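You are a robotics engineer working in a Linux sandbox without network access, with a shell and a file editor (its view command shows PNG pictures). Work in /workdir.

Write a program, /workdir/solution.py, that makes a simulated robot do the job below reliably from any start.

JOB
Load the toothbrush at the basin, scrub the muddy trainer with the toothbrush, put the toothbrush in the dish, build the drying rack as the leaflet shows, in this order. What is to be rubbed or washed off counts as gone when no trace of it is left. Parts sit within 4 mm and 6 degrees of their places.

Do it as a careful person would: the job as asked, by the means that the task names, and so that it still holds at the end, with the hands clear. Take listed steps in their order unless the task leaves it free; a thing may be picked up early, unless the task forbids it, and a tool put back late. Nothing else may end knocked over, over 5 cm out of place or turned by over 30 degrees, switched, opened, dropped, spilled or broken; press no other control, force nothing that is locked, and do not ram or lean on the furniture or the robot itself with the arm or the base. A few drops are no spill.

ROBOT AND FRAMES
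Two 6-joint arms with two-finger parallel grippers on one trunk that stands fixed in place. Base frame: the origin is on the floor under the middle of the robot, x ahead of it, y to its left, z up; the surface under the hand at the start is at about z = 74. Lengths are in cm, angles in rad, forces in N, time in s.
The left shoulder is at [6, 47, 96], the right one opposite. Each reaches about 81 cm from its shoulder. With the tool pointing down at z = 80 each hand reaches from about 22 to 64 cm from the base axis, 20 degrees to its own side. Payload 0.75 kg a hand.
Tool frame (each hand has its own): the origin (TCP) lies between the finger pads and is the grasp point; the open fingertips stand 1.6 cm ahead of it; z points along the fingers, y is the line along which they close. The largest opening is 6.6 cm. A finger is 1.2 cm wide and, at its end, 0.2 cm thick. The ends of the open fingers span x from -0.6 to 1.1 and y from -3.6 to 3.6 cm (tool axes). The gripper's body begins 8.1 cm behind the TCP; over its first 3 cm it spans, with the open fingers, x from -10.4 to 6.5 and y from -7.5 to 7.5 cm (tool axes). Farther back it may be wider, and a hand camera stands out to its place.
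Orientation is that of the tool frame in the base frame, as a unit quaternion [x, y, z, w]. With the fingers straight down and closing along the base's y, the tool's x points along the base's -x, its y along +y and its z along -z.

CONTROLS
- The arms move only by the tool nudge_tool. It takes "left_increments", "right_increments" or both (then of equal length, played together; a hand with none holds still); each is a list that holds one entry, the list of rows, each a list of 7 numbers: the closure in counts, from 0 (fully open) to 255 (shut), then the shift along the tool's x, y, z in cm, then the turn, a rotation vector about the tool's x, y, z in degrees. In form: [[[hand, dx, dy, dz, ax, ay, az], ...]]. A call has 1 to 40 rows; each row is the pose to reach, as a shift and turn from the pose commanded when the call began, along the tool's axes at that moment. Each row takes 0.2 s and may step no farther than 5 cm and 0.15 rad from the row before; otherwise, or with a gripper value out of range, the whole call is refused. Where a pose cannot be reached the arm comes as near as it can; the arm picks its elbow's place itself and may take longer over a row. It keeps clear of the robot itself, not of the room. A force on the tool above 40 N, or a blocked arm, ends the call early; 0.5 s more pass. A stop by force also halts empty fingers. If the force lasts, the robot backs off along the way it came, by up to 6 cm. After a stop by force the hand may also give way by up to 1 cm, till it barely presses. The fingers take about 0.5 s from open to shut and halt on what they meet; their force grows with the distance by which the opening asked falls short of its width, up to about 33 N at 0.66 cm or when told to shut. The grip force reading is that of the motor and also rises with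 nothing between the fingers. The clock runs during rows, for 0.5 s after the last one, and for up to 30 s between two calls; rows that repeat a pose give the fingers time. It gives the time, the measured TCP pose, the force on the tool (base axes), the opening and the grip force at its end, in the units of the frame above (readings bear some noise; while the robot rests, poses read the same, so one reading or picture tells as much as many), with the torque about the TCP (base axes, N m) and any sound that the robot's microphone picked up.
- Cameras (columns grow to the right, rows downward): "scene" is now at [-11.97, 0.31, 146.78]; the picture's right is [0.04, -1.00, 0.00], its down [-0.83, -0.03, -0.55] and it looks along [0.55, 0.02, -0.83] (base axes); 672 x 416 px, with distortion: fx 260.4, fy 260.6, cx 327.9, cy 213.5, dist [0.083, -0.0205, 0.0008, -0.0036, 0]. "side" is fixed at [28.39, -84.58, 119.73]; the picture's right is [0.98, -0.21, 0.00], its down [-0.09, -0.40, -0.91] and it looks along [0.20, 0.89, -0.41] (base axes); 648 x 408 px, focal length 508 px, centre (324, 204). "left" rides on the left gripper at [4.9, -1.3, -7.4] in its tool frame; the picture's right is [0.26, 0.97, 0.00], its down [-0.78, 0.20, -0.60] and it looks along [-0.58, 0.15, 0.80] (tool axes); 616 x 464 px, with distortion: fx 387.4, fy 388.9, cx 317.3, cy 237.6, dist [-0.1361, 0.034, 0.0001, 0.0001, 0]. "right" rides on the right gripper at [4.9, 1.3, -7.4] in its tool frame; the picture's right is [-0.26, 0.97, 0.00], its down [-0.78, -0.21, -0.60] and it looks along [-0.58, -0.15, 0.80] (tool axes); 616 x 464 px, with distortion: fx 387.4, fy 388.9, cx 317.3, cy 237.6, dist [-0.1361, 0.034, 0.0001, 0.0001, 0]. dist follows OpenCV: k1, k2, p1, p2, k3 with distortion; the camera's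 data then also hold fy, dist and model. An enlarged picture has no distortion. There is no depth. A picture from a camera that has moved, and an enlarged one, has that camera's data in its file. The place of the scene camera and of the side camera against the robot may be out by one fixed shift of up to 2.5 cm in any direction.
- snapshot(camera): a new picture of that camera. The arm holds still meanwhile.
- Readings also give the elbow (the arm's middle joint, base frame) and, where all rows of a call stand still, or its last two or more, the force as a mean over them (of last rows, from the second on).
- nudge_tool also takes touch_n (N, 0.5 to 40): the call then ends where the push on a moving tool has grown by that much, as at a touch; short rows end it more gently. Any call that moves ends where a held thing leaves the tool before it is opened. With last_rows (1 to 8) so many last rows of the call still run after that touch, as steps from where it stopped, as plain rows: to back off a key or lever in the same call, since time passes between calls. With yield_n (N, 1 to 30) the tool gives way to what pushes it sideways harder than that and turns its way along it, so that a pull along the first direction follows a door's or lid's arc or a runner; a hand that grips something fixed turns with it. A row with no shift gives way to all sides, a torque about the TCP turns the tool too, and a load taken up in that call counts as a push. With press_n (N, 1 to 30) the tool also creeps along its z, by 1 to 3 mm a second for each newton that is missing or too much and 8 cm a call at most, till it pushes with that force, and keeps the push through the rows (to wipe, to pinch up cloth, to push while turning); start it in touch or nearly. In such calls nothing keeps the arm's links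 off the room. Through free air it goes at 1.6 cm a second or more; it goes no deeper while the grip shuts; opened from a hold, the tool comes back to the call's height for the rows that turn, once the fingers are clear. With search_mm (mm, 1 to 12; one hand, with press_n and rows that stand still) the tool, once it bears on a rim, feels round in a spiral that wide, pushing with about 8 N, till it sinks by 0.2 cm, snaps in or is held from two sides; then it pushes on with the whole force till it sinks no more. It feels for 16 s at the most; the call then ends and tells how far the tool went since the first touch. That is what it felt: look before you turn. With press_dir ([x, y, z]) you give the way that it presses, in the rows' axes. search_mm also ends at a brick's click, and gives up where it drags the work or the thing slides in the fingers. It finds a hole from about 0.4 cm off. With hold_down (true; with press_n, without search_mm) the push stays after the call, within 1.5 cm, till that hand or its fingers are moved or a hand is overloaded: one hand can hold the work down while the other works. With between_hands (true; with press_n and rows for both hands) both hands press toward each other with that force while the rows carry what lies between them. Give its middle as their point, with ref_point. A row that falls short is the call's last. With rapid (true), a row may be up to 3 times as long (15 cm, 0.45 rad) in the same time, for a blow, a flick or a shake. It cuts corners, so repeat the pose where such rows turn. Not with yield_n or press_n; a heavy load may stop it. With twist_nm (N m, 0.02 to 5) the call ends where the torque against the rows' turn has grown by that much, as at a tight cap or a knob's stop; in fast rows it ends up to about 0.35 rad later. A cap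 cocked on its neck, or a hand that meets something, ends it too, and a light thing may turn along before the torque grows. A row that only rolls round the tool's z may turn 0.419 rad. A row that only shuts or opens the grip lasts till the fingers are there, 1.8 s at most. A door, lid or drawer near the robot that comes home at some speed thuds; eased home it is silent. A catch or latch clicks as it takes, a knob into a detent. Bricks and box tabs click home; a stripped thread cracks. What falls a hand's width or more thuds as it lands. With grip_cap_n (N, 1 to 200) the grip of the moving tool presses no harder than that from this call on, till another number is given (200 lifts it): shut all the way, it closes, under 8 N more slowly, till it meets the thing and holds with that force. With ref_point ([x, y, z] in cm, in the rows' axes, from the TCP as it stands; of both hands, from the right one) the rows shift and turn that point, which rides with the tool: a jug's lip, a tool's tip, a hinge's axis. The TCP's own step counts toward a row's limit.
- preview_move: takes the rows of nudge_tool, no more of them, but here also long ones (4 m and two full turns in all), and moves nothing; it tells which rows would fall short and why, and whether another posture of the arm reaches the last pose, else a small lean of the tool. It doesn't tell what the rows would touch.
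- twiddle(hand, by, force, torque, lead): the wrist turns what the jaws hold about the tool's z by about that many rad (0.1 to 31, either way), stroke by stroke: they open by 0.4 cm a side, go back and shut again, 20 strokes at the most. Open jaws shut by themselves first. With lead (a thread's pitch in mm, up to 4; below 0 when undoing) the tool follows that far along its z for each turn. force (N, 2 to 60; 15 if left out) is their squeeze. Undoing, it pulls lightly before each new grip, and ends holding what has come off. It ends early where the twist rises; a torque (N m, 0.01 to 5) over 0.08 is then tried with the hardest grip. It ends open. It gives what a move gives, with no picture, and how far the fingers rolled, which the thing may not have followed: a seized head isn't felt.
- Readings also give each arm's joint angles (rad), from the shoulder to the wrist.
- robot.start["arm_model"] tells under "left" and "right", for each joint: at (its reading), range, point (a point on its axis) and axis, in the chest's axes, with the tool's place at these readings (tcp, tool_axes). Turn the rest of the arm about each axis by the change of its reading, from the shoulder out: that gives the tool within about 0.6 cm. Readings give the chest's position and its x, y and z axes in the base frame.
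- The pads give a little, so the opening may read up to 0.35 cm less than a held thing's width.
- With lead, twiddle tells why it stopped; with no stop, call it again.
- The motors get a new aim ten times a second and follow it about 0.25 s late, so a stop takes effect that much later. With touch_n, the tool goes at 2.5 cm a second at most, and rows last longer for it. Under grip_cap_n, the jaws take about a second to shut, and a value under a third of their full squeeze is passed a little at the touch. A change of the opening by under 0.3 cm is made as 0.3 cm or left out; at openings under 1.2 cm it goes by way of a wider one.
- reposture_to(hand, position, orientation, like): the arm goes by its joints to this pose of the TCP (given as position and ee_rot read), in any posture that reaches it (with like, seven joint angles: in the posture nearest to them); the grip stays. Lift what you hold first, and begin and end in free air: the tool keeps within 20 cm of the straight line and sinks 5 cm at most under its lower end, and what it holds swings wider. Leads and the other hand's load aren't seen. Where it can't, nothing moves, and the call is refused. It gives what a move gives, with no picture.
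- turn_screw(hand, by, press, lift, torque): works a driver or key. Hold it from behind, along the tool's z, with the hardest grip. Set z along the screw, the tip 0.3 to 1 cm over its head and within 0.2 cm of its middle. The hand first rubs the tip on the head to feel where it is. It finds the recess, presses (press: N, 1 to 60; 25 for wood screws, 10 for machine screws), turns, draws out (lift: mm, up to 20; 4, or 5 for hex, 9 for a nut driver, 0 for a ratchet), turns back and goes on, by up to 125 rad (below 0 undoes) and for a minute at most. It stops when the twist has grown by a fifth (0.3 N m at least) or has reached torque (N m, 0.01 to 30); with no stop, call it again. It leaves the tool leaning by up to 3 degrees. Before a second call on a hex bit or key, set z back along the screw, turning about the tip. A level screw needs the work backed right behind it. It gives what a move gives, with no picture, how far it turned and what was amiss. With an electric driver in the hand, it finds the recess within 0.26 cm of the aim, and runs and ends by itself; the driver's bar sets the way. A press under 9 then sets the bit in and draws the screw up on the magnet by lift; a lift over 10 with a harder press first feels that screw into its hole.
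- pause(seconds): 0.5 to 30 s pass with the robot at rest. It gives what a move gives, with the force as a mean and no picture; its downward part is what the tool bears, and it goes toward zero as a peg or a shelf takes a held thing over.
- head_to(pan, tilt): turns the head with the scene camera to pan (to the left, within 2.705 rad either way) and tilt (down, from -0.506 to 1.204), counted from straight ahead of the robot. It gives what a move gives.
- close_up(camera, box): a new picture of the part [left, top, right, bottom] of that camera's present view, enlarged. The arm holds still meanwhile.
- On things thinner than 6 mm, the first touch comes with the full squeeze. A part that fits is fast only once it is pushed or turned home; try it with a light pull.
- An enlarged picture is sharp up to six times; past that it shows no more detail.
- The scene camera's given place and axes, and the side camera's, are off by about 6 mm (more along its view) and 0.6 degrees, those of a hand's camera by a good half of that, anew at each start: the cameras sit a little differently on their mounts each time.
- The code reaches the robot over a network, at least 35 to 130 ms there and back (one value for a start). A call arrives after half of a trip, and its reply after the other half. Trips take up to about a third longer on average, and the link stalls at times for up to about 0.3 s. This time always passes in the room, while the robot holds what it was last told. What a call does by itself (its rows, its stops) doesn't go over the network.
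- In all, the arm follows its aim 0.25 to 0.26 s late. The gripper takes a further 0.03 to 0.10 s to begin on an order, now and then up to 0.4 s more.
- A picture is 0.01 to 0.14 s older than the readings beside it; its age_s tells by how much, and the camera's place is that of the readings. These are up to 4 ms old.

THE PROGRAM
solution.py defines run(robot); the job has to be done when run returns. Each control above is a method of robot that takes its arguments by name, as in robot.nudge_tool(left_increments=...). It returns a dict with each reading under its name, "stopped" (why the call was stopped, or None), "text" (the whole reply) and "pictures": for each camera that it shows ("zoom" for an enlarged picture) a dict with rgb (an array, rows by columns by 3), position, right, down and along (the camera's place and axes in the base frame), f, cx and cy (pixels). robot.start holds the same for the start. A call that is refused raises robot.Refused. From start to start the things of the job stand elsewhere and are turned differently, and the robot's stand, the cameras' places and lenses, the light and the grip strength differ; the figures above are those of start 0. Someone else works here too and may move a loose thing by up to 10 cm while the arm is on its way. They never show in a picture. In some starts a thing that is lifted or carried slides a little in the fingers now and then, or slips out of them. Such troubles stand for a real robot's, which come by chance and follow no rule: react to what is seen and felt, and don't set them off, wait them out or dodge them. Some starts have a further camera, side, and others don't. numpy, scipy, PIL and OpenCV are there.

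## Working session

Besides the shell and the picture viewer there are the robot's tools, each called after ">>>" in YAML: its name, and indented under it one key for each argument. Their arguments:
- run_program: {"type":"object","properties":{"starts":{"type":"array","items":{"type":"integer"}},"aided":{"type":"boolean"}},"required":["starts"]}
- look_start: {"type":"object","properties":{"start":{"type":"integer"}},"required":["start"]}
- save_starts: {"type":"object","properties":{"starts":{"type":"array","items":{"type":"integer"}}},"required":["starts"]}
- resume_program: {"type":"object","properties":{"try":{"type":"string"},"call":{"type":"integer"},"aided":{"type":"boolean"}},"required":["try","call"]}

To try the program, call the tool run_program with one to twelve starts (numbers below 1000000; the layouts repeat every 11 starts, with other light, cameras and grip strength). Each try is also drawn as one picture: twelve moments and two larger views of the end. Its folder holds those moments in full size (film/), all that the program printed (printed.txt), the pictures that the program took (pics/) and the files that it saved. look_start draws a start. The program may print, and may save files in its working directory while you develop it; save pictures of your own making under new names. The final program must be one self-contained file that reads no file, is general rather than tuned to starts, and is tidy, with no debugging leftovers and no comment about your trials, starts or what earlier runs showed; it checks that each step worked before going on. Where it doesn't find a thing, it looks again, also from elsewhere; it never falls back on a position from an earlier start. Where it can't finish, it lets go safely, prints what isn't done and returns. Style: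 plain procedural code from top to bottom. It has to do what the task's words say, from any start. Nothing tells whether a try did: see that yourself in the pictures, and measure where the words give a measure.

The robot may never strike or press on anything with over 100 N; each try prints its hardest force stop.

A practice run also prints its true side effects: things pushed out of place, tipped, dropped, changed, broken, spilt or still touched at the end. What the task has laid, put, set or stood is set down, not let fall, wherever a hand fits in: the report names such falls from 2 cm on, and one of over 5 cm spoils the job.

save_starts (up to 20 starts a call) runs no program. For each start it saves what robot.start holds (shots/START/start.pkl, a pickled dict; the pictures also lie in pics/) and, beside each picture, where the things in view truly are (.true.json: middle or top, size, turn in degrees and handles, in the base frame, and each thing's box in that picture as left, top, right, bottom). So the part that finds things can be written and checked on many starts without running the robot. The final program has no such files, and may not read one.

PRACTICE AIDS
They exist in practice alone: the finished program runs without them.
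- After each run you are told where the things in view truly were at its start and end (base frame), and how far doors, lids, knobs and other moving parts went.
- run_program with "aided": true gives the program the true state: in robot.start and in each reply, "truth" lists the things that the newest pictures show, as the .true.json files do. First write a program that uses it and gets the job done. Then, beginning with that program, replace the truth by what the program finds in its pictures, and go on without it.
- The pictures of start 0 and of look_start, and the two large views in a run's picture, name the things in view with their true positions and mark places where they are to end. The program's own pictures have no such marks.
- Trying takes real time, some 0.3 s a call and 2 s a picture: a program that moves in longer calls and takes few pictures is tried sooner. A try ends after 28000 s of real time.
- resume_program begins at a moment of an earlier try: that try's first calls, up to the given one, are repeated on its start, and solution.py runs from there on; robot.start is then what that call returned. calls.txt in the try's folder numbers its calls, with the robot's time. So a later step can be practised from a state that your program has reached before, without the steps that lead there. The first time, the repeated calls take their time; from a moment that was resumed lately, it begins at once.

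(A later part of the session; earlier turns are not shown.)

```bash
cd /workdir/dev; cat p4_arm.py p5_find.py
```

```text
# ---------------------------------------------------------------- the arms

LOWEST = np.array([-2.95, -1.7, 0.2, -2.95, 0.2, -2.95])
HIGHEST = np.array([2.95, 1.15, 2.95, 2.95, 2.1, 2.95])
MOST_STRETCH = 59.3
FRICTION = np.array([0.14, 1.1, 0.4, 0.16, 0.25, 0.18]) * DEG
LEAST_MOVE = np.array([0.04, 0.04, 0.05, 0.1, 0.1, 0.15]) * DEG
# How far the six joint readings, the shoulder's place and its tilt may be out.
ERROR_SPREAD = np.r_[[3 * DEG] * 6, [1.5] * 3, [0.5 * DEG] * 2]
OPEN = 6.6


def read_tool(reply, hand):
    return pose(reply[hand + '_position'], Rotation.from_quat(reply[hand + '_ee_rot']).as_matrix())


def new_arm(hand, start):
    mount = inverse(read_tool(start, hand)) @ camera_pose(start['pictures'][hand])
    return dict(hand=hand, errors=np.zeros(11), cover=np.diag(ERROR_SPREAD ** 2), looks=[], mount=mount, order=None,
                edges=np.array([-FRICTION, FRICTION]), opening=OPEN, held=None, parked=False)


def take_readings(world, reply):
    """Keeps each arm's joint angles, sharpened by the finer reading of the tool's pose, and its jaws' width."""
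    weights = 1 / np.r_[[0.015] * 3, [0.0008] * 3]
    for hand, arm in world['arms'].items():
        q = np.delete(reply[hand + '_joint angles'], 2)
        A = jacobian(hand, q) * weights[:, None]
        miss = gap(chain(hand, q)[0], read_tool(reply, hand)) * weights
        arm['q'] = q + np.linalg.solve(A.T @ A + np.eye(6) / 0.0007 ** 2, A.T @ miss)
        arm['width'] = reply[hand + '_gripper_width']
        if arm['held']:
            arm['held']['T'] = tool(arm) @ inverse(arm['grasp'])
    return reply


def footing(arm):
    errors, centre = arm['errors'], shoulder(arm['hand'])
    return pose(centre + errors[6:9], turn([errors[9], errors[10], 0])) @ pose(-centre)


def tool(arm, q=None):
    """Where the tool truly is at these joint readings."""
    return footing(arm) @ chain(arm['hand'], (arm['q'] if q is None else q) + arm['errors'][:6])[0]


def joints_to(arm, T):
    """The joint readings at which the tool truly is at T, or as near as it gets."""
    return joints_for(arm['hand'], inverse(footing(arm)) @ T) - arm['errors'][:6]


def ease(arm, T):
    """How well the arm reaches T: under 0 not at all, 1 with room to spare."""
    q = joints_to(arm, T)
    as_read = length(UPPER_ARM + ry(q[2] - np.pi / 2)[:, 0] * FOREARM)
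    reach = max(as_read, stretch(arm['hand'], inverse(footing(arm)) @ T))
    return min((MOST_STRETCH - reach) / 4, (q - LOWEST).min() / 0.3, (HIGHEST - q).min() / 0.3, 1.0)


def error_terms(arm, q):
    """How the tool's pose changes with each of the arm's errors."""
    J = jacobian(arm['hand'], q + arm['errors'][:6])
    lever = tool(arm, q)[:3, 3] - shoulder(arm['hand'])
    return np.c_[J, np.eye(6)[:, :3], np.r_[np.cross(np.eye(3)[:2], lever).T, np.eye(3)[:, :2]]]


def calibrate(arm):
    """Fits the arm's errors to all that its camera has seen, the latest look counting most."""
    for _ in range(4):
        normal_matrix, pull = np.diag(ERROR_SPREAD ** -2.0), -arm['errors'] / ERROR_SPREAD ** 2
        for age, look in enumerate(arm['looks'][::-1]):
            slack = np.r_[[0.07] * 3, [0.15 * DEG] * 3] * (1 + age / 10 if age else 0.2)
            trust = np.linalg.inv(look['cover'] + np.diag(slack ** 2))
            miss, A = gap(tool(arm, look['q']), look['T']), error_terms(arm, look['q'])
            trust /= np.sqrt(1 + miss @ trust @ miss / 30)
            normal_matrix, pull = normal_matrix + A.T @ trust @ A, pull + A.T @ trust @ miss
        arm['errors'] = arm['errors'] + np.linalg.solve(normal_matrix, pull)
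    arm['cover'] = np.linalg.inv(normal_matrix)


def doubt(arm, q):
    """The spread of the tool's true pose at these readings."""
    A = error_terms(arm, q)
    return np.sqrt(np.diag(A @ arm['cover'] @ A.T))


def sag(q):
    """How far the arm's own weight holds each joint from its order."""
    fore = q[1] + q[2] - np.pi / 2
    out = np.cos(q[4]) * np.cos(fore) - np.sin(q[4]) * np.cos(q[3]) * np.sin(fore)
    down = np.sin(q[4]) * np.cos(fore) + np.cos(q[4]) * np.cos(q[3]) * np.sin(fore)
    return -DEG * np.array([0, 1.2 * np.sin(q[1] + 0.2) + 0.68 * np.cos(fore) + 0.33 * out, 0.37 * np.cos(fore), 0,
                            0.3 * (np.cos(q[4]) * np.cos(q[3]) * np.cos(fore) - np.sin(q[4]) * np.sin(fore)), 0])


def closure(opening):
    return float(np.interp(opening, [0, 2.51, 4.48, OPEN], [255, 160, 80, 0]))


def release(arm):
    """Notes that the thing has left the hand, and has to be looked for."""
    thing, arm['held'] = arm['held'], None
    thing.update(thing['resting'], lost=True)
    return thing


def swing_to(world, arm, q):
    """Goes by the joints through free air; after it the arm's order is known."""
    T = chain(arm['hand'], q)[0]
    take_readings(world, world['robot'].reposture_to(
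        hand=arm['hand'], position=T[:3, 3].tolist(), orientation=Rotation.from_matrix(T[:3, :3]).as_quat().tolist(),
        like=np.insert(q, 2, 0).tolist()))
    arm['order'] = q


def send(world, arm, orders, **options):
    """Plays joint orders as rows."""
    hand, poses = arm['hand'], [chain(arm['hand'], arm['order'])[0]]
    steps = [arm['order']]
    for order in orders:
        step = gap(poses[-1], chain(hand, order)[0])
        count = int(max(length(step[:3]) / 4.2, length(step[3:]) / 0.13)) + 1
        for q in np.linspace(steps[-1], order, count + 1)[1:]:
            steps.append(q)
            poses.append(chain(hand, q)[0])
    arm['parked'] = False
    for first in range(0, len(poses) - 1, 40):
        local = [inverse(poses[first]) @ T for T in poses[first + 1:first + 41]]
        rows = [[closure(arm['opening']), *T[:3, 3].tolist(), *(turn_of(T[:3, :3]) / DEG).tolist()] for T in local]
        reply = take_readings(world, world['robot'].nudge_tool(**{hand + '_increments': [rows]}, **options))
        arm['order'] = arm['q'] + sag(arm['q']) if reply['stopped'] else steps[first + len(rows)]
        if arm['held'] and arm['width'] < 0.4 * arm['held_width']:
            raise Mishap('the %s has slipped out of the fingers' % release(arm)['name'])
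        if reply['stopped']:
            raise Mishap('the %s arm was stopped: %s' % (hand, reply['stopped']))


def follow(world, arm, path, pace=2.5, learn=True):
    """Leads the arm along a list of joint readings, at so many cm a row, against its weight and friction."""
    start = arm['q']
    path = np.array([start, *path])
    if np.abs(np.diff(path, axis=0)).max() > 0.8:
        raise Mishap("the %s arm's joints don't allow that way" % arm['hand'])
    poses = [chain(arm['hand'], q)[0] for q in path]
    steps = np.array([gap(a, b) for a, b in zip(poses, poses[1:])])
    rows = np.max([np.linalg.norm(steps[:, :3], axis=1) / pace, np.linalg.norm(steps[:, 3:], axis=1) / pace * 20,
                   np.abs(np.diff(path, axis=0)).max(1) / pace * 20], axis=0)
    along = np.r_[0, np.cumsum(rows + 1e-9)]
    count = int(along[-1] + 2 * min(along[-1], 1.5)) + 1
    ramp = np.minimum(np.minimum(np.arange(count) + 1, np.arange(count, 0, -1) - 0.5), 3)
    goals = np.array([np.interp(np.cumsum(ramp) / ramp.sum() * along[-1], along, joint) for joint in path.T]).T
    lag, turning, way, orders = arm['order'] - start - sag(start), start.copy(), np.zeros(6), []
    for q in goals:
        moving = np.abs(q - turning) > LEAST_MOVE
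        way = np.where(moving, np.sign(q - turning), way)
        turning = np.where(moving, q, turning)
        lag = np.where(way > 0, arm['edges'][1], np.where(way < 0, arm['edges'][0], lag))
        orders.append(q + sag(q) + lag)
    send(world, arm, orders)
    if learn:
        change = np.clip(path[-1] - arm['q'], -0.6 * DEG, 0.6 * DEG) * np.abs(way)
        arm['edges'] += change * np.where([way < 0, way > 0], 0.5, 0.2) + 0.04 * ([-FRICTION, FRICTION] - arm['edges'])


def line(arm, goal, start=None):
    """The joint readings along the straight way to the goal."""
    start = tool(arm) if start is None else start
    step = gap(start, goal)
    count = int(max(length(step[:3]), length(step[3:]) * 20)) + 1
    return [joints_to(arm, moved(start, step * k / count)) for k in range(1, count + 1)]


def settle(world, arm, goal, within):
    """Corrects what friction has left, till the tool is within so many cm of the goal."""
    for _ in range(8):
        miss = gap(tool(arm), goal)
        if max(length(miss[:3]), length(miss[3:]) * 10) < within:
            return
        if length(miss[3:]) > 25 * DEG:
            raise Mishap('the %s hand is turned too far from its aim' % arm['hand'])
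        follow(world, arm, line(arm, goal), 1.0)


def set_jaws(world, arm, opening, **options):
    arm['opening'] = opening
    send(world, arm, [arm['order']] * 2, **options)


# ---------------------------------------------------------------- finding the things

# Colours against the table's white: the logarithms of red over green, of blue over green and of green.
COLOURS = ((TEAL, (-.65, .01, -.42)), (TEAL, (-.9, .02, -.8)), (TEAL, (-.4, .01, -.3)), (WOOD, (.17, -.33, -.45)),
           (CLOTH, (-.3, .33, -1)), (CLOTH, (-.15, .15, -1.15)), (RED, (.55, -.12, -.88)), (RED, (.3, -.05, -.7)),
           (YELLOW, (.16, -1.1, -.26)), (GREEN, (-.66, -.39, -.6)), (GREEN, (-.35, -.25, -.45)),
           (SOLE, (-.12, .01, -1.1)), (GREY, (-.07, .06, -.5)), (GREY, (-.08, .08, -.8)), (PLAIN, (0, 0, 0)),
           (PLAIN, (0, -.04, -.35)), (PLAIN, (0, -.1, -.7)), (PLAIN, (0, 0, -1.2)), (PLAIN, (0, 0, -1.9)),
           (PLAIN, (-.2, -.15, -.35)))


def new_things():
    """Each thing's kind, shape and the pose in which it lies about, over its own spot of the table."""
    flat = np.eye(4)
    lying = pose([0, 0, 0.6], rx(np.pi / 2)) @ pose([0, 0, -8.25])
    table = (('tray', 'tray', tray_shape(), flat), ('basin', 'basin', basin_shape(), flat),
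             ('dish', 'dish', dish_shape(), flat), ('toothbrush', 'brush', brush_shape(), pose([0, 0, 2.03])),
             ('left trainer', 'trainer', trainer_shape(1), flat), ('right trainer', 'trainer', trainer_shape(-1), flat),
             ('frame1', 'frame', frame_shape(), lying), ('frame2', 'frame', frame_shape(), lying),
             ('rail1', 'rail', rail_shape(), pose([0, 0, 0.9])), ('rail2', 'rail', rail_shape(), pose([0, 0, 0.9])),
             ('left insole', 'insole', insole_shape(1), pose([0, 0, 1.6])),
             ('right insole', 'insole', insole_shape(-1), pose([0, 0, 1.6])))
    return {name: dict(name=name, kind=kind, shape=shape, lying=rest, side=-1 if 'right' in name else 1, T=None,
                       flat=True, lost=False)
            for name, kind, shape, rest in table}


def plan_view(views, scale=4.0):
    """The pictures of one camera as if it looked straight down, so that a thing looks alike wherever it lies."""
    place = eye(views[0])[:3, 3]
    plan = dict(body=dict(T=pose(place, np.array([[0, -1.0, 0], [-1, 0, 0], [0, 0, -1]]))), mount=np.eye(4),
                f=np.full(2, scale * (place[2] - TABLE)), centre=scale * np.array([85 - place[1], 98 - place[0]]))
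    size = (int(82 * scale), int(165 * scale))
    ground = on_level(plan, np.mgrid[:size[0], :size[1]][::-1].transpose(1, 2, 0), TABLE).reshape(*size, 3)
    plan['image'], plan['valid'] = np.ones((*size, 3), np.float32), np.zeros(size, bool)
    for view in views:
        pixels = np.float32(project(view, ground))
        valid = sample(view['valid'], pixels, False)
        plan['image'][valid] = cv2.remap(view['image'], pixels[..., 0], pixels[..., 1], cv2.INTER_LINEAR)[valid]
        plan['valid'] |= valid
    plan['valid'] &= ground[..., 0] > DECK_X + (DECK_X - place[0]) * (DECK_Z - TABLE) / (place[2] - DECK_Z) + 1
    plan['image'] /= np.median(plan['image'][plan['valid'] & (np.abs(ground[..., 1]) < 55)
                                             & (plan['image'].min(-1) > 0.8)], axis=0)
    white = plan['valid'] & (plan['image'].min(-1) > 0.72) & (np.ptp(plan['image'], axis=-1) < 0.07)
    white = ndimage.binary_opening(white & (ground[..., 0] < 70), iterations=3)
    top = np.nonzero(white.sum(0) > 20 * scale)[0]
    plan['valid'][:, :max(top.min(initial=size[1]) - 4, 0)] = False
    plan['valid'][:, top.max(initial=0) + 4:] = False
    return plan


def likeness(view):
    """For each tint, how like it each pixel is, from -1 to 1; 0 where the picture tells nothing."""
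    logs = np.log(np.maximum(view['image'], 0) + 0.02)
    colours = np.stack([logs[..., 0] - logs[..., 1], logs[..., 2] - logs[..., 1], logs[..., 1] * 0.3], -1)
    far = np.stack([np.linalg.norm(colours - np.float32(colour) * (1, 1, 0.3), axis=-1) for _, colour in COLOURS])
    tints = np.array([tint for tint, _ in COLOURS])
    return {tint: np.float32(np.clip((far[tints != tint].min(0) - far[tints == tint].min(0)) / 0.05, -1, 1)
                             * view['valid']) for tint in set(tints) - {PLAIN}}


def match(plan, maps, thing, T, reach):
    """How well the thing, turned as at T, fits the plan at best within so many cm of T, and its pose there."""
    scale = plan['f'][0] / (eye(plan)[2, 3] - TABLE)
    corners = project(plan, apply(T, np.concatenate([piece[2] for piece in thing['shape']])))
    low, high = np.int32(corners.min(0) - 1.5 * scale), np.int32(corners.max(0) + 1.5 * scale)
    window = dict(plan, centre=plan['centre'] - low, valid=np.ones((high - low)[::-1], bool))
    labels, total = paint(window, [dict(thing, T=T)])[0], 0
    labels[labels == LIT] = GREY
    slack = int(reach * scale)
    for tint in set(np.unique(labels)) & set(maps):
        inside = np.uint8(labels == tint)
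        around = cv2.dilate(inside, np.ones((int(scale) * 2 + 1,) * 2, np.uint8)) * (labels < 0)
        template = np.float32(inside - 0.4 * around * inside.sum() / max(around.sum(), 1))
        area = cv2.warpAffine(maps[tint], np.float32([[1, 0, slack - low[0]], [0, 1, slack - low[1]]]),
                              tuple((high - low + 2 * slack).tolist()), flags=cv2.INTER_NEAREST)
        total = total + cv2.matchTemplate(area, template, cv2.TM_CCORR)
    row, column = np.unravel_index(total.argmax(), total.shape)
    shift = np.array([slack - row, slack - column, 0]) / scale * (eye(plan)[2, 3] - T[2, 3]) / (eye(plan)[2, 3] - TABLE)
    return total.max() / np.isin(labels, list(maps)).sum() / 1.4, moved(T, shift)


def spot(plan, maps, thing, near=(50, 0), reach=70):
    """Searches the plan for the thing lying about. Gives how well it fits, up to 1, and its pose."""
    rough = dict(plan, f=plan['f'] / 2, centre=(plan['centre'] - 0.5) / 2)
    small = {tint: cv2.resize(plane, None, fx=0.5, fy=0.5, interpolation=cv2.INTER_AREA) for tint, plane in maps.items()}
    period = dict(basin=1, tray=90, dish=180, rail=180).get(thing['kind'], 360)
    found = [match(rough, small, thing, pose([*near, TABLE], rz(yaw * DEG)) @ thing['lying'], reach)
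             for yaw in np.arange(0, period, 6) - period // 2]
    found = [match(plan, maps, thing, T, 5) for _, T in sorted(found, key=lambda pair: -pair[0])[:6]]
    T = max(found, key=lambda pair: pair[0])[1]
    return max((match(plan, maps, thing, moved(T, [0, 0, 0, 0, 0, yaw * DEG]), 1.5) for yaw in range(-5, 6)),
               key=lambda pair: pair[0])


def strike_out(plan, maps, things):
    """Takes what these things cover out of the maps."""
    covered = cv2.dilate(np.uint8(paint(plan, things)[0] >= 0), np.ones((3, 3), np.uint8)) > 0
    for plane in maps.values():
        plane[covered] = np.minimum(plane[covered], -0.3)


def roughly(view, things, body, cover):
    """Brings a body, known to that covariance, to where the things' colours fall on those of the picture."""
    labels, pieces = paint(view, things)
    random, maps = np.random.default_rng(0), likeness(view)
    places, tints = [], []
    for number, tint, pixels, corners in pieces:
        if tint in maps and (body is view['body'] or body is things[number]):
            count = int(np.sqrt(min(cv2.contourArea(np.float32(pixels)), 40000)) / 3) + 1
            inner = apply(eye(view), random.dirichlet(np.full(len(corners), 1.2 / len(corners)), count) @ corners)
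            inner = inner[sample(labels, project(view, inner), -1) == number * len(TINTS) + tint]
            places += list(inner)
            tints += [tint] * len(inner)
    if len(places) < 20:
        return
    chosen = random.permutation(len(places))[:600]
    places, tints = np.array(places)[chosen], np.array(tints)[chosen]
    centre, mean, spread, camera = body['T'][:3, 3], np.zeros(6), cover, inverse(eye(view))
    for blur in (10, 8, 6, 5, 4, 3, 2, 2):
        steps = random.multivariate_normal(mean, spread, 700)
        turns = Rotation.from_rotvec(steps[:, 3:]).as_matrix()
        if body is view['body']:
            trial = (places - centre - steps[:, None, :3]) @ turns + centre
        else:
            trial = (places - centre) @ turns.transpose(0, 2, 1) + centre + steps[:, None, :3]
        local = apply(camera, trial)
        pixels = local[..., :2] / np.maximum(local[..., 2:], 1) * view['f'] + view['centre']
        score = sum(sample(cv2.GaussianBlur(maps[tint], (0, 0), blur), pixels[:, tints == tint], -0.2).sum(1)
                    for tint in set(tints)) / len(places)
        score -= 0.002 * np.einsum('ni,ij,nj->n', steps, np.linalg.inv(cover), steps)
        best = steps[np.argsort(-score)[:40]]
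        mean, spread = best.mean(0), 1.3 * np.cov(best.T) + 0.001 * cover
    body['T'] = moved(body['T'], mean)


# ---------------------------------------------------------------- looking

ON_TABLE = np.array([1, 1, 0, 0, 0, 4 * DEG])
SCENE_SPREAD = np.r_[[1.5] * 3, [0.7 * DEG] * 3]


def known(world):
    return [thing for thing in world['things'].values() if thing['T'] is not None]


def corners_of(thing, T=None):
    return apply(thing['T'] if T is None else T, np.concatenate([piece[2] for piece in thing['shape']]))


def arm_shape(arm):
    """The whole arm as pieces in the base frame."""
    T, places = tool(arm), apply(footing(arm), chain(arm['hand'], arm['q'] + arm['errors'][:6])[1])
    ball = np.r_[box(*[(-2.8, 2.8)] * 3), 4.3 * np.eye(3), -4.3 * np.eye(3)]
    links = [np.r_[a + ball * size, b + ball] for a, b, size in ((places[1] - (0, 0, 8), places[1], 2),
                                                                 (places[1], places[2], 1.2), (*places[2:4], 1.5))]
    return [(3, HIDING, points) for points in links + [
        apply(T, piece[2]) for piece in hand_shape() + finger_shape(arm['width'], HIDING)]]


def screen(view, shapes, margin):
    """Marks what these shapes hide, and so many pixels around it, as unseen."""
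    hidden = np.uint8(paint(view, shapes)[0] >= 0)
    view['valid'] = view['valid'] & (cv2.dilate(hidden, np.ones((2 * margin + 1,) * 2, np.uint8)) == 0)
    return view


def scene_view(world, points=None):
    """The scene camera's picture; of the given points, an enlarged one."""
    scene, robot = world['scene'], world['robot']
    if points is None:
        picture = robot.snapshot(camera='scene')['pictures']['scene']
    else:
        lens = scene['lens']
        K = np.array([[lens['f'], 0, lens['cx']], [0, lens.get('fy', lens['f']), lens['cy']], [0, 0, 1]])
        pixels = cv2.projectPoints(apply(inverse(scene['T']), points), np.zeros(3), np.zeros(3), K,
                                   np.array(lens.get('dist', np.zeros(5)), float))[0][:, 0]
        size = np.array(lens['rgb'].shape[1::-1], float)
        half = size * np.clip(((np.ptp(pixels, axis=0) + 10) / size).max(), 1 / 6, 1) / 2
        middle = np.clip((pixels.min(0) + pixels.max(0)) / 2, half, size - half)
        picture = robot.close_up(camera='scene', box=np.r_[middle - half, middle + half].tolist())['pictures']['zoom']
    view = make_view(picture, scene, np.eye(4))
    deck = dict(T=np.eye(4), shape=[(3, HIDING, box((0, DECK_X + 0.4), (-70, 70), [DECK_Z]))])
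    arms = [dict(T=np.eye(4), shape=arm_shape(arm)) for arm in world['arms'].values()]
    return screen(view, arms + [deck], int(view['f'][0] / 200))


def hand_view(world, arm, picture=None, q=None):
    picture = picture or world['robot'].snapshot(camera=arm['hand'])['pictures'][arm['hand']]
    q = arm['q'] if q is None else q
    view = make_view(picture, dict(T=tool(arm, q), q=q), arm['mount'])
    others = [dict(T=np.eye(4), shape=arm_shape(other)) for other in world['arms'].values() if other is not arm]
    return screen(view, others + [dict(T=view['body']['T'], shape=finger_shape(arm['width'], HIDING))], 5)


def spans_for(view, spread):
    """Search widths in pixels, from one that covers this spread of a hand's pose down to the finest."""
    widest = np.clip(3 * view['f'][0] * (spread[:3].max() / 20 + spread[3:].max()), 6, 24)
    return [span for span in (24, 16, 10, 6, 4, 3) if span <= widest * 1.3]


def localise(world, arm, view):
    """Finds the hand's true pose from the things in its picture and learns from it. Tells whether they fitted."""
    body, things = view['body'], known(world)
    body['T'] = tool(arm, body['q'])
    A = error_terms(arm, body['q'])
    cover = A @ arm['cover'] @ A.T + np.diag(np.r_[[0.15] * 3, [0.3 * DEG] * 3] ** 2)
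    spread = np.sqrt(np.diag(cover))
    if spread[:3].max() > 0.6:
        roughly(view, things, body, cover)
    steady = [thing for thing in things if thing is not arm['held']]
    spans = spans_for(view, spread)
    fit([view], things, [(body, spread)], spans[:-2], only=[thing for thing in steady if thing['kind'] != 'tray'])
    result = fit([view], things, [(body, np.r_[[1] * 3, [2 * DEG] * 3])], (6, 4, 3), only=steady)
    seen = result['seen'] * [thing is not arm['held'] for thing in things]
    note('localise', arm['hand'], gap(tool(arm, body['q']), body['T']) * [1, 1, 1, 57, 57, 57], seen.sum(), seen @ result['share'] / (seen.sum() + 1))
    if seen.sum() < 500 or seen @ result['share'] < 0.7 * seen.sum():
        body['T'] = tool(arm, body['q'])
        return False
    arm['looks'].append(dict(q=body['q'], T=body['T'], cover=result['cover']))
    calibrate(arm)
    return True


def line_up(world, view):
    """Shifts the scene camera, and all that it has found, so that the deck's dark edge is seen where it is."""
    xs = DECK_X + np.arange(-5, 5, 0.1)
    pixels = project(view, box(xs, range(-40, 41, 2), [DECK_Z])).reshape(len(xs), -1, 2)
    light = ndimage.gaussian_filter1d(np.median(sample(view['image'].mean(-1), pixels), axis=1), 2)
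    for body in [world['scene']] + known(world):
        body['T'] = moved(body['T'], [DECK_X - xs[np.diff(light).argmax()], 0, 0])


def survey(world):
    """Finds all the things, and the scene camera's true pose by their sizes. Gives the names of those not found."""
    things, scene = world['things'], world['scene']
    line_up(world, scene_view(world))
    whole = world['view'] = scene_view(world)
    plan = plan_view([whole])
    maps = likeness(plan)
    for thing in things.values():
        score, thing['T'] = spot(plan, maps, thing)
        strike_out(plan, maps, [thing])
        if score < 0.2:
            thing['T'] = None
    found = known(world)
    views = [scene_view(world, corners_of(thing)) for thing in found]
    fit(views, found, [(thing, ON_TABLE) for thing in found if thing['kind'] != 'tray'], (20, 14, 8))
    for kind in ('trainer', 'insole'):
        pair = [thing for thing in found if thing['kind'] == kind]
        own = [view for view, thing in zip(views, found) if thing['kind'] == kind]
        poses = max((refitted(own, pair, order) for order in ([T['T'] for T in pair], [T['T'] for T in pair[::-1]])),
                    key=lambda trial: trial[0])[1]
        for thing, T in zip(pair, poses):
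            thing['T'] = T
    free = [(thing, ON_TABLE) for thing in found if thing['kind'] != 'tray'] + [(scene, SCENE_SPREAD)]
    fit(views, found, free, (12, 8, 5), only=[thing for thing, _ in free])
    if things['tray']['T'] is not None:
        seat_tray(views[:1], things['tray'])
    result = fit(views, found, [(thing, ON_TABLE) for thing in found] + [(scene, SCENE_SPREAD)], (5, 4, 3, 3))
    note('survey', result['share'])
    line_up(world, whole)
    for thing, share in zip(found, result['share']):
        if share < 0.55:
            thing['T'] = None
    return [name for name, thing in things.items() if thing['T'] is None]


def refitted(views, things, poses):
    """How well the things fit from these poses on, and where they end."""
    trial = [dict(thing, T=T) for thing, T in zip(things, poses)]
    if not trial:
        return 0, []
    result = fit(views, trial, [(thing, ON_TABLE) for thing in trial], (12, 8, 5, 3, 2))
    note('refit', result['share'])
    return result['share'].mean(), [thing['T'] for thing in trial]


def seat_tray(views, tray):
    """The tray's ribs repeat and its outline is square, so it is fitted from several poses."""
    starts = [tray['T'] @ pose([x, 0, 0], rz(yaw)) for yaw in (0, np.pi / 2) for x in (0, -0.8, 0.8)]
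    T = max((refitted(views, [tray], [T]) for T in starts), key=lambda trial: trial[0])[1][0]
    tray['T'] = T if T[0, 0] > 0 else T @ pose(R=rz(np.pi))
```

```bash
cd /workdir/dev; cat p6_plan.py p7_ready.py p8_grasp.py
```

```text
# ---------------------------------------------------------------- keeping clear

CELL, GRID_LOW, GRID_SIZE = 0.25, np.array([-20.0, -100.0]), (520, 800)


def cells(points):
    return (np.asarray(points)[..., :2] - GRID_LOW) / CELL


def skin(shape, spacing):
    """Points spread along the edges and over the faces of a shape's pieces."""
    points = []
    for _, _, corners in shape:
        for a, b, c in corners[ConvexHull(corners, qhull_options='QJ').simplices]:
            count = int(max(length(b - a), length(c - a), length(c - b)) / spacing * 1.5) + 1
            i, j = np.nonzero(np.add.outer(*[np.arange(count + 1)] * 2) <= count)
            points.append(a + np.outer(i, b - a) / count + np.outer(j, c - a) / count)
    points = np.concatenate(points)
    return points[np.unique(np.rint(points / spacing), axis=0, return_index=True)[1]]


BODY_SKIN = skin(hand_shape(), 1.5)
FINGER_SKIN = skin(finger_shape(0, HIDING)[2:], 0.45)


def solid(thing):
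    """The thing as pieces with flat tops, in its own frame; the dish and the basin are hollow."""
    if thing['kind'] == 'dish':
        return [box((-11, 11), (-4, 4), [0.4])] + [piece for k in (-1, 1) for piece in (
            box((-11.2, 11.2), (k * 3.6, k * 4), [1.6]), box((k * 10.8, k * 11.2), (-4, 4), [1.6]))]
    if thing['kind'] == 'basin':
        return [np.c_[np.r_[ring(inner, 24)[[k - 1, k]], ring(7.6, 24)[[k - 1, k]]], np.full(4, z)]
                for inner, z in ((0, 0.5), (4.4, 1.5), (5.6, 3.4), (6.5, 6.1)) for k in range(24)]
    return [piece[2] for piece in thing['shape']]


def heights(world, without=(), margin=0.25):
    """A map of how high things stand, each widened by the margin."""
    pieces = [box((-20, DECK_X), (-70, 70), [DECK_Z])]
    pieces += [np.c_[ring(11) + shoulder(hand)[:2], np.full(16, 103)] for hand in SIDE] + world['fixtures']
    for thing in known(world):
        if not any(thing is other for other in without):
            pieces += [apply(thing['T'], points) for points in solid(thing)]
    top = np.full(GRID_SIZE, TABLE, np.float32)
    for piece in sorted(pieces, key=lambda points: points[:, 2].max()):
        hull = cv2.convexHull(np.int32(np.rint(cells(piece)[:, ::-1] * 8)))
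        cv2.fillConvexPoly(top, hull, float(piece[:, 2].max()), shift=3)
    size = 2 * int(margin / CELL) + 1
    return cv2.dilate(top, cv2.getStructuringElement(cv2.MORPH_ELLIPSE, (size, size)))


def add_rest(world, thing):
    """A toothbrush or insole that lies raised lies on its rest, which has to be kept clear of."""
    if thing['kind'] == 'brush' and thing['T'][2, 3] > TABLE + 1.6:
        T, shape = thing['T'] @ pose([-1.92, 0, -2.03]), brush_rest_shape()
    elif thing['kind'] == 'insole' and thing['T'][2, 3] > TABLE + 1:
        T, shape = thing['T'] @ pose([1.7, -5.7 * thing['side'], -1.6]), insole_rest_shape()
    else:
        return
    world['fixtures'] += [apply(T, piece[2]) for piece in shape]


def above(top, points):
    """How far the lowest of the points is over the map."""
    return float((points[..., 2] - sample(top, cells(points)[..., ::-1], TABLE)).min())


def finger_points(opening):
    one = FINGER_SKIN + (0, opening / 2, 0)
    return np.r_[one, one * (1, -1, 1)]


def arm_points(arm, q):
    """The gripper's body and the underside of the forearm, in the base frame."""
    T, places, _ = chain(arm['hand'], q + arm['errors'][:6])
    fore = np.linspace(places[2], places[3], 12)[:, None] + box((-2.5, 2.5), (-2.5, 2.5), [-3.8])
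    return apply(footing(arm), np.r_[apply(T, BODY_SKIN), fore.reshape(-1, 3)])


def load_points(arm):
    """The fingers and what they hold, in the tool's frame."""
    points = finger_points(arm['opening'] if arm['held'] is None else arm['width'])[::3]
    if arm['held']:
        points = np.r_[points, apply(inverse(arm['grasp']), arm['held']['skin'])]
    return points


def within_reach(arm, T):
    """T, drawn toward the shoulder as far as the arm needs."""
    own = inverse(footing(arm)) @ T
    way = own[:3, 3] - own[:3, 2] * WRIST_TO_TCP - shoulder(arm['hand'])
    return moved(T, -way / length(way) * max(0, length(way) - MOST_STRETCH + 0.5))


def route(world, arm, goal):
    """A way by the joints to the goal, as low as keeps clear of everything; None where there is none."""
    top, load, start = heights(world, [arm['held']], 1.5), load_points(arm), tool(arm)
    other = next(other for other in world['arms'].values() if other is not arm)
    other = cKDTree(np.r_[arm_points(other, other['q']), apply(tool(other), load_points(other))])
    best, best_room = None, 0.2
    for level in (0, *range(78, 122, 3)):
        ends = [within_reach(arm, raised(T, max(level - T[2, 3], 0))) for T in (start, goal)]
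        a, b = (np.clip(joints_to(arm, T), LOWEST, HIGHEST) for T in ends)
        across = np.linspace(a, b, int(max(np.abs(b - a).max() / 0.06, length(gap(*ends)[:3]) / 1.5)) + 2)
        room = np.inf
        for q in across:
            points = np.r_[arm_points(arm, q), apply(tool(arm, q), load)]
            room = min(room, above(top, points), other.query(points[::4], distance_upper_bound=9)[0].min() - 3)
            if room < best_room:
                break
        else:
            rise = line(arm, ends[0]) if level > start[2, 3] else []
            best_room, best = room, (rise, list(across), line(arm, goal, ends[1]))
            if room > 2:
                break
    return best and [np.clip(q, LOWEST, HIGHEST) for part in best for q in part]


def travel(world, arm, goal, pace=3.0):
    path = route(world, arm, goal)
    if path is None:
        raise Mishap('no clear way for the %s arm' % arm['hand'])
    follow(world, arm, path, pace)


def glide(world, arm, goal, pace=1.5, learn=True):
    """A short, straight move."""
    if length(gap(tool(arm), goal)[3:]) > 25 * DEG:
        raise Mishap('the %s hand is turned too far from its aim' % arm['hand'])
    follow(world, arm, line(arm, within_reach(arm, goal)), pace, learn)


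# ---------------------------------------------------------------- getting ready

def parking(arm):
    return pose([27, -62 * SIDE[arm['hand']], 108], aim(0))


def prepare(thing):
    """Gives the thing its grasps, and its forms as found, in the hand and as laid down."""
    spacing = 1.0 if thing['kind'] in ('trainer', 'insole', 'tray', 'basin') else 0.5
    thing['skin'] = skin(thing['shape'], spacing)
    thing['grasps'] = grasps_of(thing)
    for form, slopes in (('hanging', (0.24, 0.055)), ('resting', (0, 0.055))):
        shape = insole_shape(thing['side'], *slopes) if thing['kind'] == 'insole' else thing['shape']
        thing[form] = dict(shape=shape, skin=skin(shape, spacing))


def new_world(robot):
    picture = robot.start['pictures']['scene']
    world = dict(robot=robot, things=new_things(), fixtures=[], wet=False,
                 scene=dict(T=camera_pose(picture), lens=picture),
                 arms={hand: new_arm(hand, robot.start) for hand in SIDE})
    for thing in world['things'].values():
        prepare(thing)
    take_readings(world, robot.start)
    return world


def lookouts(world, arm):
    """Poses high over the things, unlike each other, from which the hand's camera sees many of them."""
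    random, top = np.random.default_rng(0), heights(world, margin=5)
    marks = np.concatenate([apply(thing['T'], thing['skin'][np.linspace(0, len(thing['skin']) - 1, 12).astype(int)])
                            for thing in known(world)])
    found = []
    while len(found) < 300:
        place = random.uniform([26, -55, 90], [58, 55, 102])
        T = pose(place, aim(*random.uniform([-70, -25, -25], [70, 25, 25]) + [35 * SIDE[arm['hand']], 0, 0]))
        if ease(arm, T) > 0.6 and above(top, apply(T, np.r_[BODY_SKIN, FINGER_SKIN])) > 7:
            local = apply(inverse(T @ arm['mount']), marks)
            x, y = (local[:, :2] / np.maximum(local[:, 2:], 1e-3)).T
            found.append((((np.abs(x) < 0.7) & (y > -0.55) & (y < 0.1) & (local[:, 2] < 45)).sum(), T))
    found = [T for _, T in sorted(found, key=lambda pair: -pair[0])[:150]]
    chosen = found[:1]
    while len(chosen) < 6:
        chosen.append(max(found, key=lambda T: min(
            length((joints_to(arm, T) - joints_to(arm, other)) * (2, 2, 1.5, 1, 1, 0.4)) for other in chosen)))
    return chosen


def learn_arm(world, arm):
    """Looks at the things from several poses, to learn where the hand's camera and the tool truly are."""
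    pictures = []
    for T in lookouts(world, arm):
        swing_to(world, arm, joints_to(arm, T))
        pictures.append((world['robot'].snapshot(camera=arm['hand'])['pictures'][arm['hand']], arm['q']))
    swing_to(world, arm, joints_to(arm, parking(arm)))
    arm['parked'] = True
    mount = dict(T=arm['mount'])
    fingers = dict(T=np.eye(4), shape=[piece for piece in finger_shape(arm['width'], BLACK)])
    result = fit([make_view(picture, mount, np.eye(4)) for picture, _ in pictures], [fingers],
                 [(mount, np.r_[[0.3] * 3, [0.25 * DEG] * 3])], (30, 20, 12, 6, 3, 3))
    note('mount', gap(arm['mount'], mount['T']), result['share'])
    arm['mount'] = mount['T']
    views = [hand_view(world, arm, picture, q) for picture, q in pictures]
    for _ in range(2):
        views = [view for view in views if not localise(world, arm, view)]
    note('errors', arm['errors'] * np.r_[[57] * 6, 1, 1, 1, 57, 57])
    if len(arm['looks']) < 3:
        raise Mishap("the %s hand's camera doesn't see the things" % arm['hand'])


def get_ready(world):
    for arm in world['arms'].values():
        swing_to(world, arm, joints_to(arm, parking(arm)))
    missing = survey(world)
    if missing:
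        raise Mishap('not found: ' + ', '.join(missing))
    for thing in world['things'].values():
        add_rest(world, thing)
    for arm in world['arms'].values():
        learn_arm(world, arm)


# ---------------------------------------------------------------- choosing grasps

def pointing_at(place, R, opening, depth):
    """The tool turned as R, pointing at the place, with its open fingers reaching so deep below it."""
    lowest = (finger_points(opening) @ R[2]).min()
    return pose(np.array(place) - R[:, 2] * (lowest + depth) / R[2, 2], R)


def grasps_of(thing):
    """Ways to take the thing: the tool's pose in its frame, the opening, the width held and what speaks against it."""
    kind, found = thing['kind'], []

    def add(place, R, opening, depth, width, cost, final=True):
        G = inverse(thing['lying']) @ pointing_at(apply(thing['lying'], place), R, opening, depth)
        found.append(dict(G=G, opening=opening, width=width, cost=cost, final=final, drift=np.zeros(6)))

    for yaw in (0, 180):
        for pitch in range(-55, 56, 5):
            slant = (pitch / 50) ** 2
            if kind == 'brush':
                add((7.3, 0, 0.48), aim(yaw, pitch), 3.0, 0.5, 1.2, 0.5 * slant + 0.2)
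                for x in (-5.5, -3.5, -1.5):
                    add((x, 0, 0.35), aim(yaw, pitch), 3.0, 1.0 if abs(pitch) < 30 else 0.7, 1.1, 0.3 * slant - 0.03 * x)
            elif kind == 'rail' and abs(pitch) <= 45:
                for y, lean in box((-7, -3.5, 0, 3.5, 7), (-15, 0, 15), [0])[:, :2]:
                    add((0, y, 0), aim(yaw + 90, pitch, lean), 2.8, 0.75, 1.2,
                        0.4 * slant + (y / 8) ** 2 + abs(lean) / 40)
            elif kind == 'insole' and abs(pitch) <= 45:
                add((-2.5, thing['side'] * 0.15, 0.2), aim(yaw, pitch), OPEN, 1.3, 5.9, 0.6 * slant)
            elif kind == 'trainer' and abs(pitch) <= 40:
                for wall, lean, flare, cost in ((thing['side'], 19, 2.6, 0), (-thing['side'], 14, 1, 0.3)):
                    R = rz(wall * flare * DEG) @ rx(wall * lean * DEG) @ aim(yaw, pitch)
                    add((-5.2, wall * 2.5, 7.0), R, 2.5, 1.3, 0.35, 0.6 * slant + cost)
            elif kind == 'frame':
                for x in (-3, 0, 3):
                    add((x, 0, 12.2), aim(yaw, pitch), 3.2, 0.45, 1.4, 0.8 * slant + abs(x) / 5)
                    add((x, 0, 5.2), aim(yaw, pitch), 3.2, 0.45, 1.4, 0.4 * slant + abs(x) / 10, False)
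                for x, lean in box((-6, 6), (-15, 0, 15), [0])[:, :2]:
                    add((x, 0, 8.7), aim(yaw + 90, pitch, lean), 3.2, 0.45, 1.4, 0.4 * slant + 0.5 + abs(lean) / 20, False)
    tree = cKDTree(thing['skin'])
    return [grasp for grasp in found if tree.query(apply(grasp['G'], BODY_SKIN))[0].min() > 1.2]


def backed(T, distance):
    """T drawn up between the open fingers' planes; drawn straight back where the fingers lie over each other."""
    way = np.array([0, 0, 1]) - T[:3, 1] * T[2, 1] if abs(T[2, 1]) < 0.7 else -T[:3, 2]
    return moved(T, way / length(way) * distance)


def comfort(arm, T, opening, top):
    """How well the arm gets down to T with this opening, by reach and room: under 0 not at all, 1 at best."""
    reach = min(ease(arm, T), ease(arm, backed(T, 3)) + 0.15)
    if reach <= 0:
        return -1.0
    if above(top, apply(T, finger_points(opening))) < 0.05:
        return -1.0
    return min(reach / 0.6, (above(top, arm_points(arm, joints_to(arm, T))) - 0.3) / 1.5, 1.0)


def worth(comforts, grasp):
    return -np.inf if min(comforts) <= 0 else -sum((1 - value) ** 2 for value in comforts) - grasp['cost']


def holds(world, thing, T, top, among=None):
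    """The arms and grasps that can take or leave the thing at T, with their comfort."""
    among = among or [(arm, grasp) for arm in world['arms'].values() for grasp in thing['grasps']]
    rated = [(arm, grasp, comfort(arm, T @ grasp['G'], grasp['opening'], top)) for arm, grasp, *_ in among]
    return sorted([hold for hold in rated if hold[2] > 0], key=lambda hold: -worth(hold[2:], hold[1]))


def best_between(world, thing, options, T, top):
    """Of the holds at one end of a move, the best that also serves at its other end T: worth, arm, grasp."""
    rated = [(worth([value, comfort(arm, T @ grasp['G'], grasp['opening'], top)], grasp), arm, grasp)
             for arm, grasp, value in options]
    return max(rated, key=lambda option: option[0], default=(-np.inf, None, None))


def stopovers(world, thing, goal):
    """Free places where the thing can be left on its way, to be taken anew: on the rack, else on the table."""
    things, kind, found = world['things'], thing['kind'], []
    if kind in ('trainer', 'insole'):
        tray = things['tray']['T']
        top = heights(world, [other for other in things.values() if other is thing or other['kind'] != kind], 1.0)
        found += [(tray @ pose([0, y, goal[2, 3] - TABLE]), top)
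                  for y in ((-5.6, 5.6) if kind == 'trainer' else np.arange(-6.0, 6.1, 1.5))]
    if kind != 'insole':
        lying = pose([0, 0, 0.6], thing['T'][:3, :3]) if kind == 'brush' else thing['lying']
        top = heights(world, [thing], 2.0)
        found += [(pose([x, y, TABLE], rz(yaw * DEG)) @ lying, top) for x in range(30, 60, 4) for y in range(-48, 49, 4)
                  for yaw in ((-20, 0, 20) if kind == 'trainer' else range(0, 360, 30))]
    return [T for T, top in found if above(top, apply(T, thing['skin'])) > -0.3]


def next_move(world, thing, goals):
    """The arm and the grasp with which to take the thing, and the pose to bring it to: a goal or a stopover."""
    top = heights(world, [thing])
    here = holds(world, thing, thing['T'], top)
    final = [hold for hold in here if hold[1]['final']]
    best = max([(*best_between(world, thing, final, goal, top), goal) for goal in goals], key=lambda move: move[0])
    if best[0] < -0.9:
        among = [(arm, grasp) for arm in world['arms'].values() for grasp in thing['grasps'] if grasp['final']]
        there = [hold for goal in goals for hold in some_of(holds(world, thing, goal, top, among), 6)]
        for T in stopovers(world, thing, goals[0]):
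            second = best_between(world, thing, there, T, top)[0] - 0.6 - length(gap(thing['T'], T)[:3]) / 200
            if second > best[0]:
                first, arm, grasp = best_between(world, thing, some_of(here, 12), T, top)
                best = max(best, (0.5 * first + second, arm, grasp, T), key=lambda move: move[0])
    note('move', thing['name'], best[0])
    if best[0] == -np.inf:
        raise Mishap("no arm can bring the %s to its place" % thing['name'])
    return best[1:]


def some_of(options, count):
    """For each arm, so many of the holds, spread over the better ones."""
    chosen = []
    for hand in SIDE:
        own = [hold for hold in options if hold[0]['hand'] == hand][:4 * count]
        chosen += own[::len(own) // count + 1]
    return chosen
```

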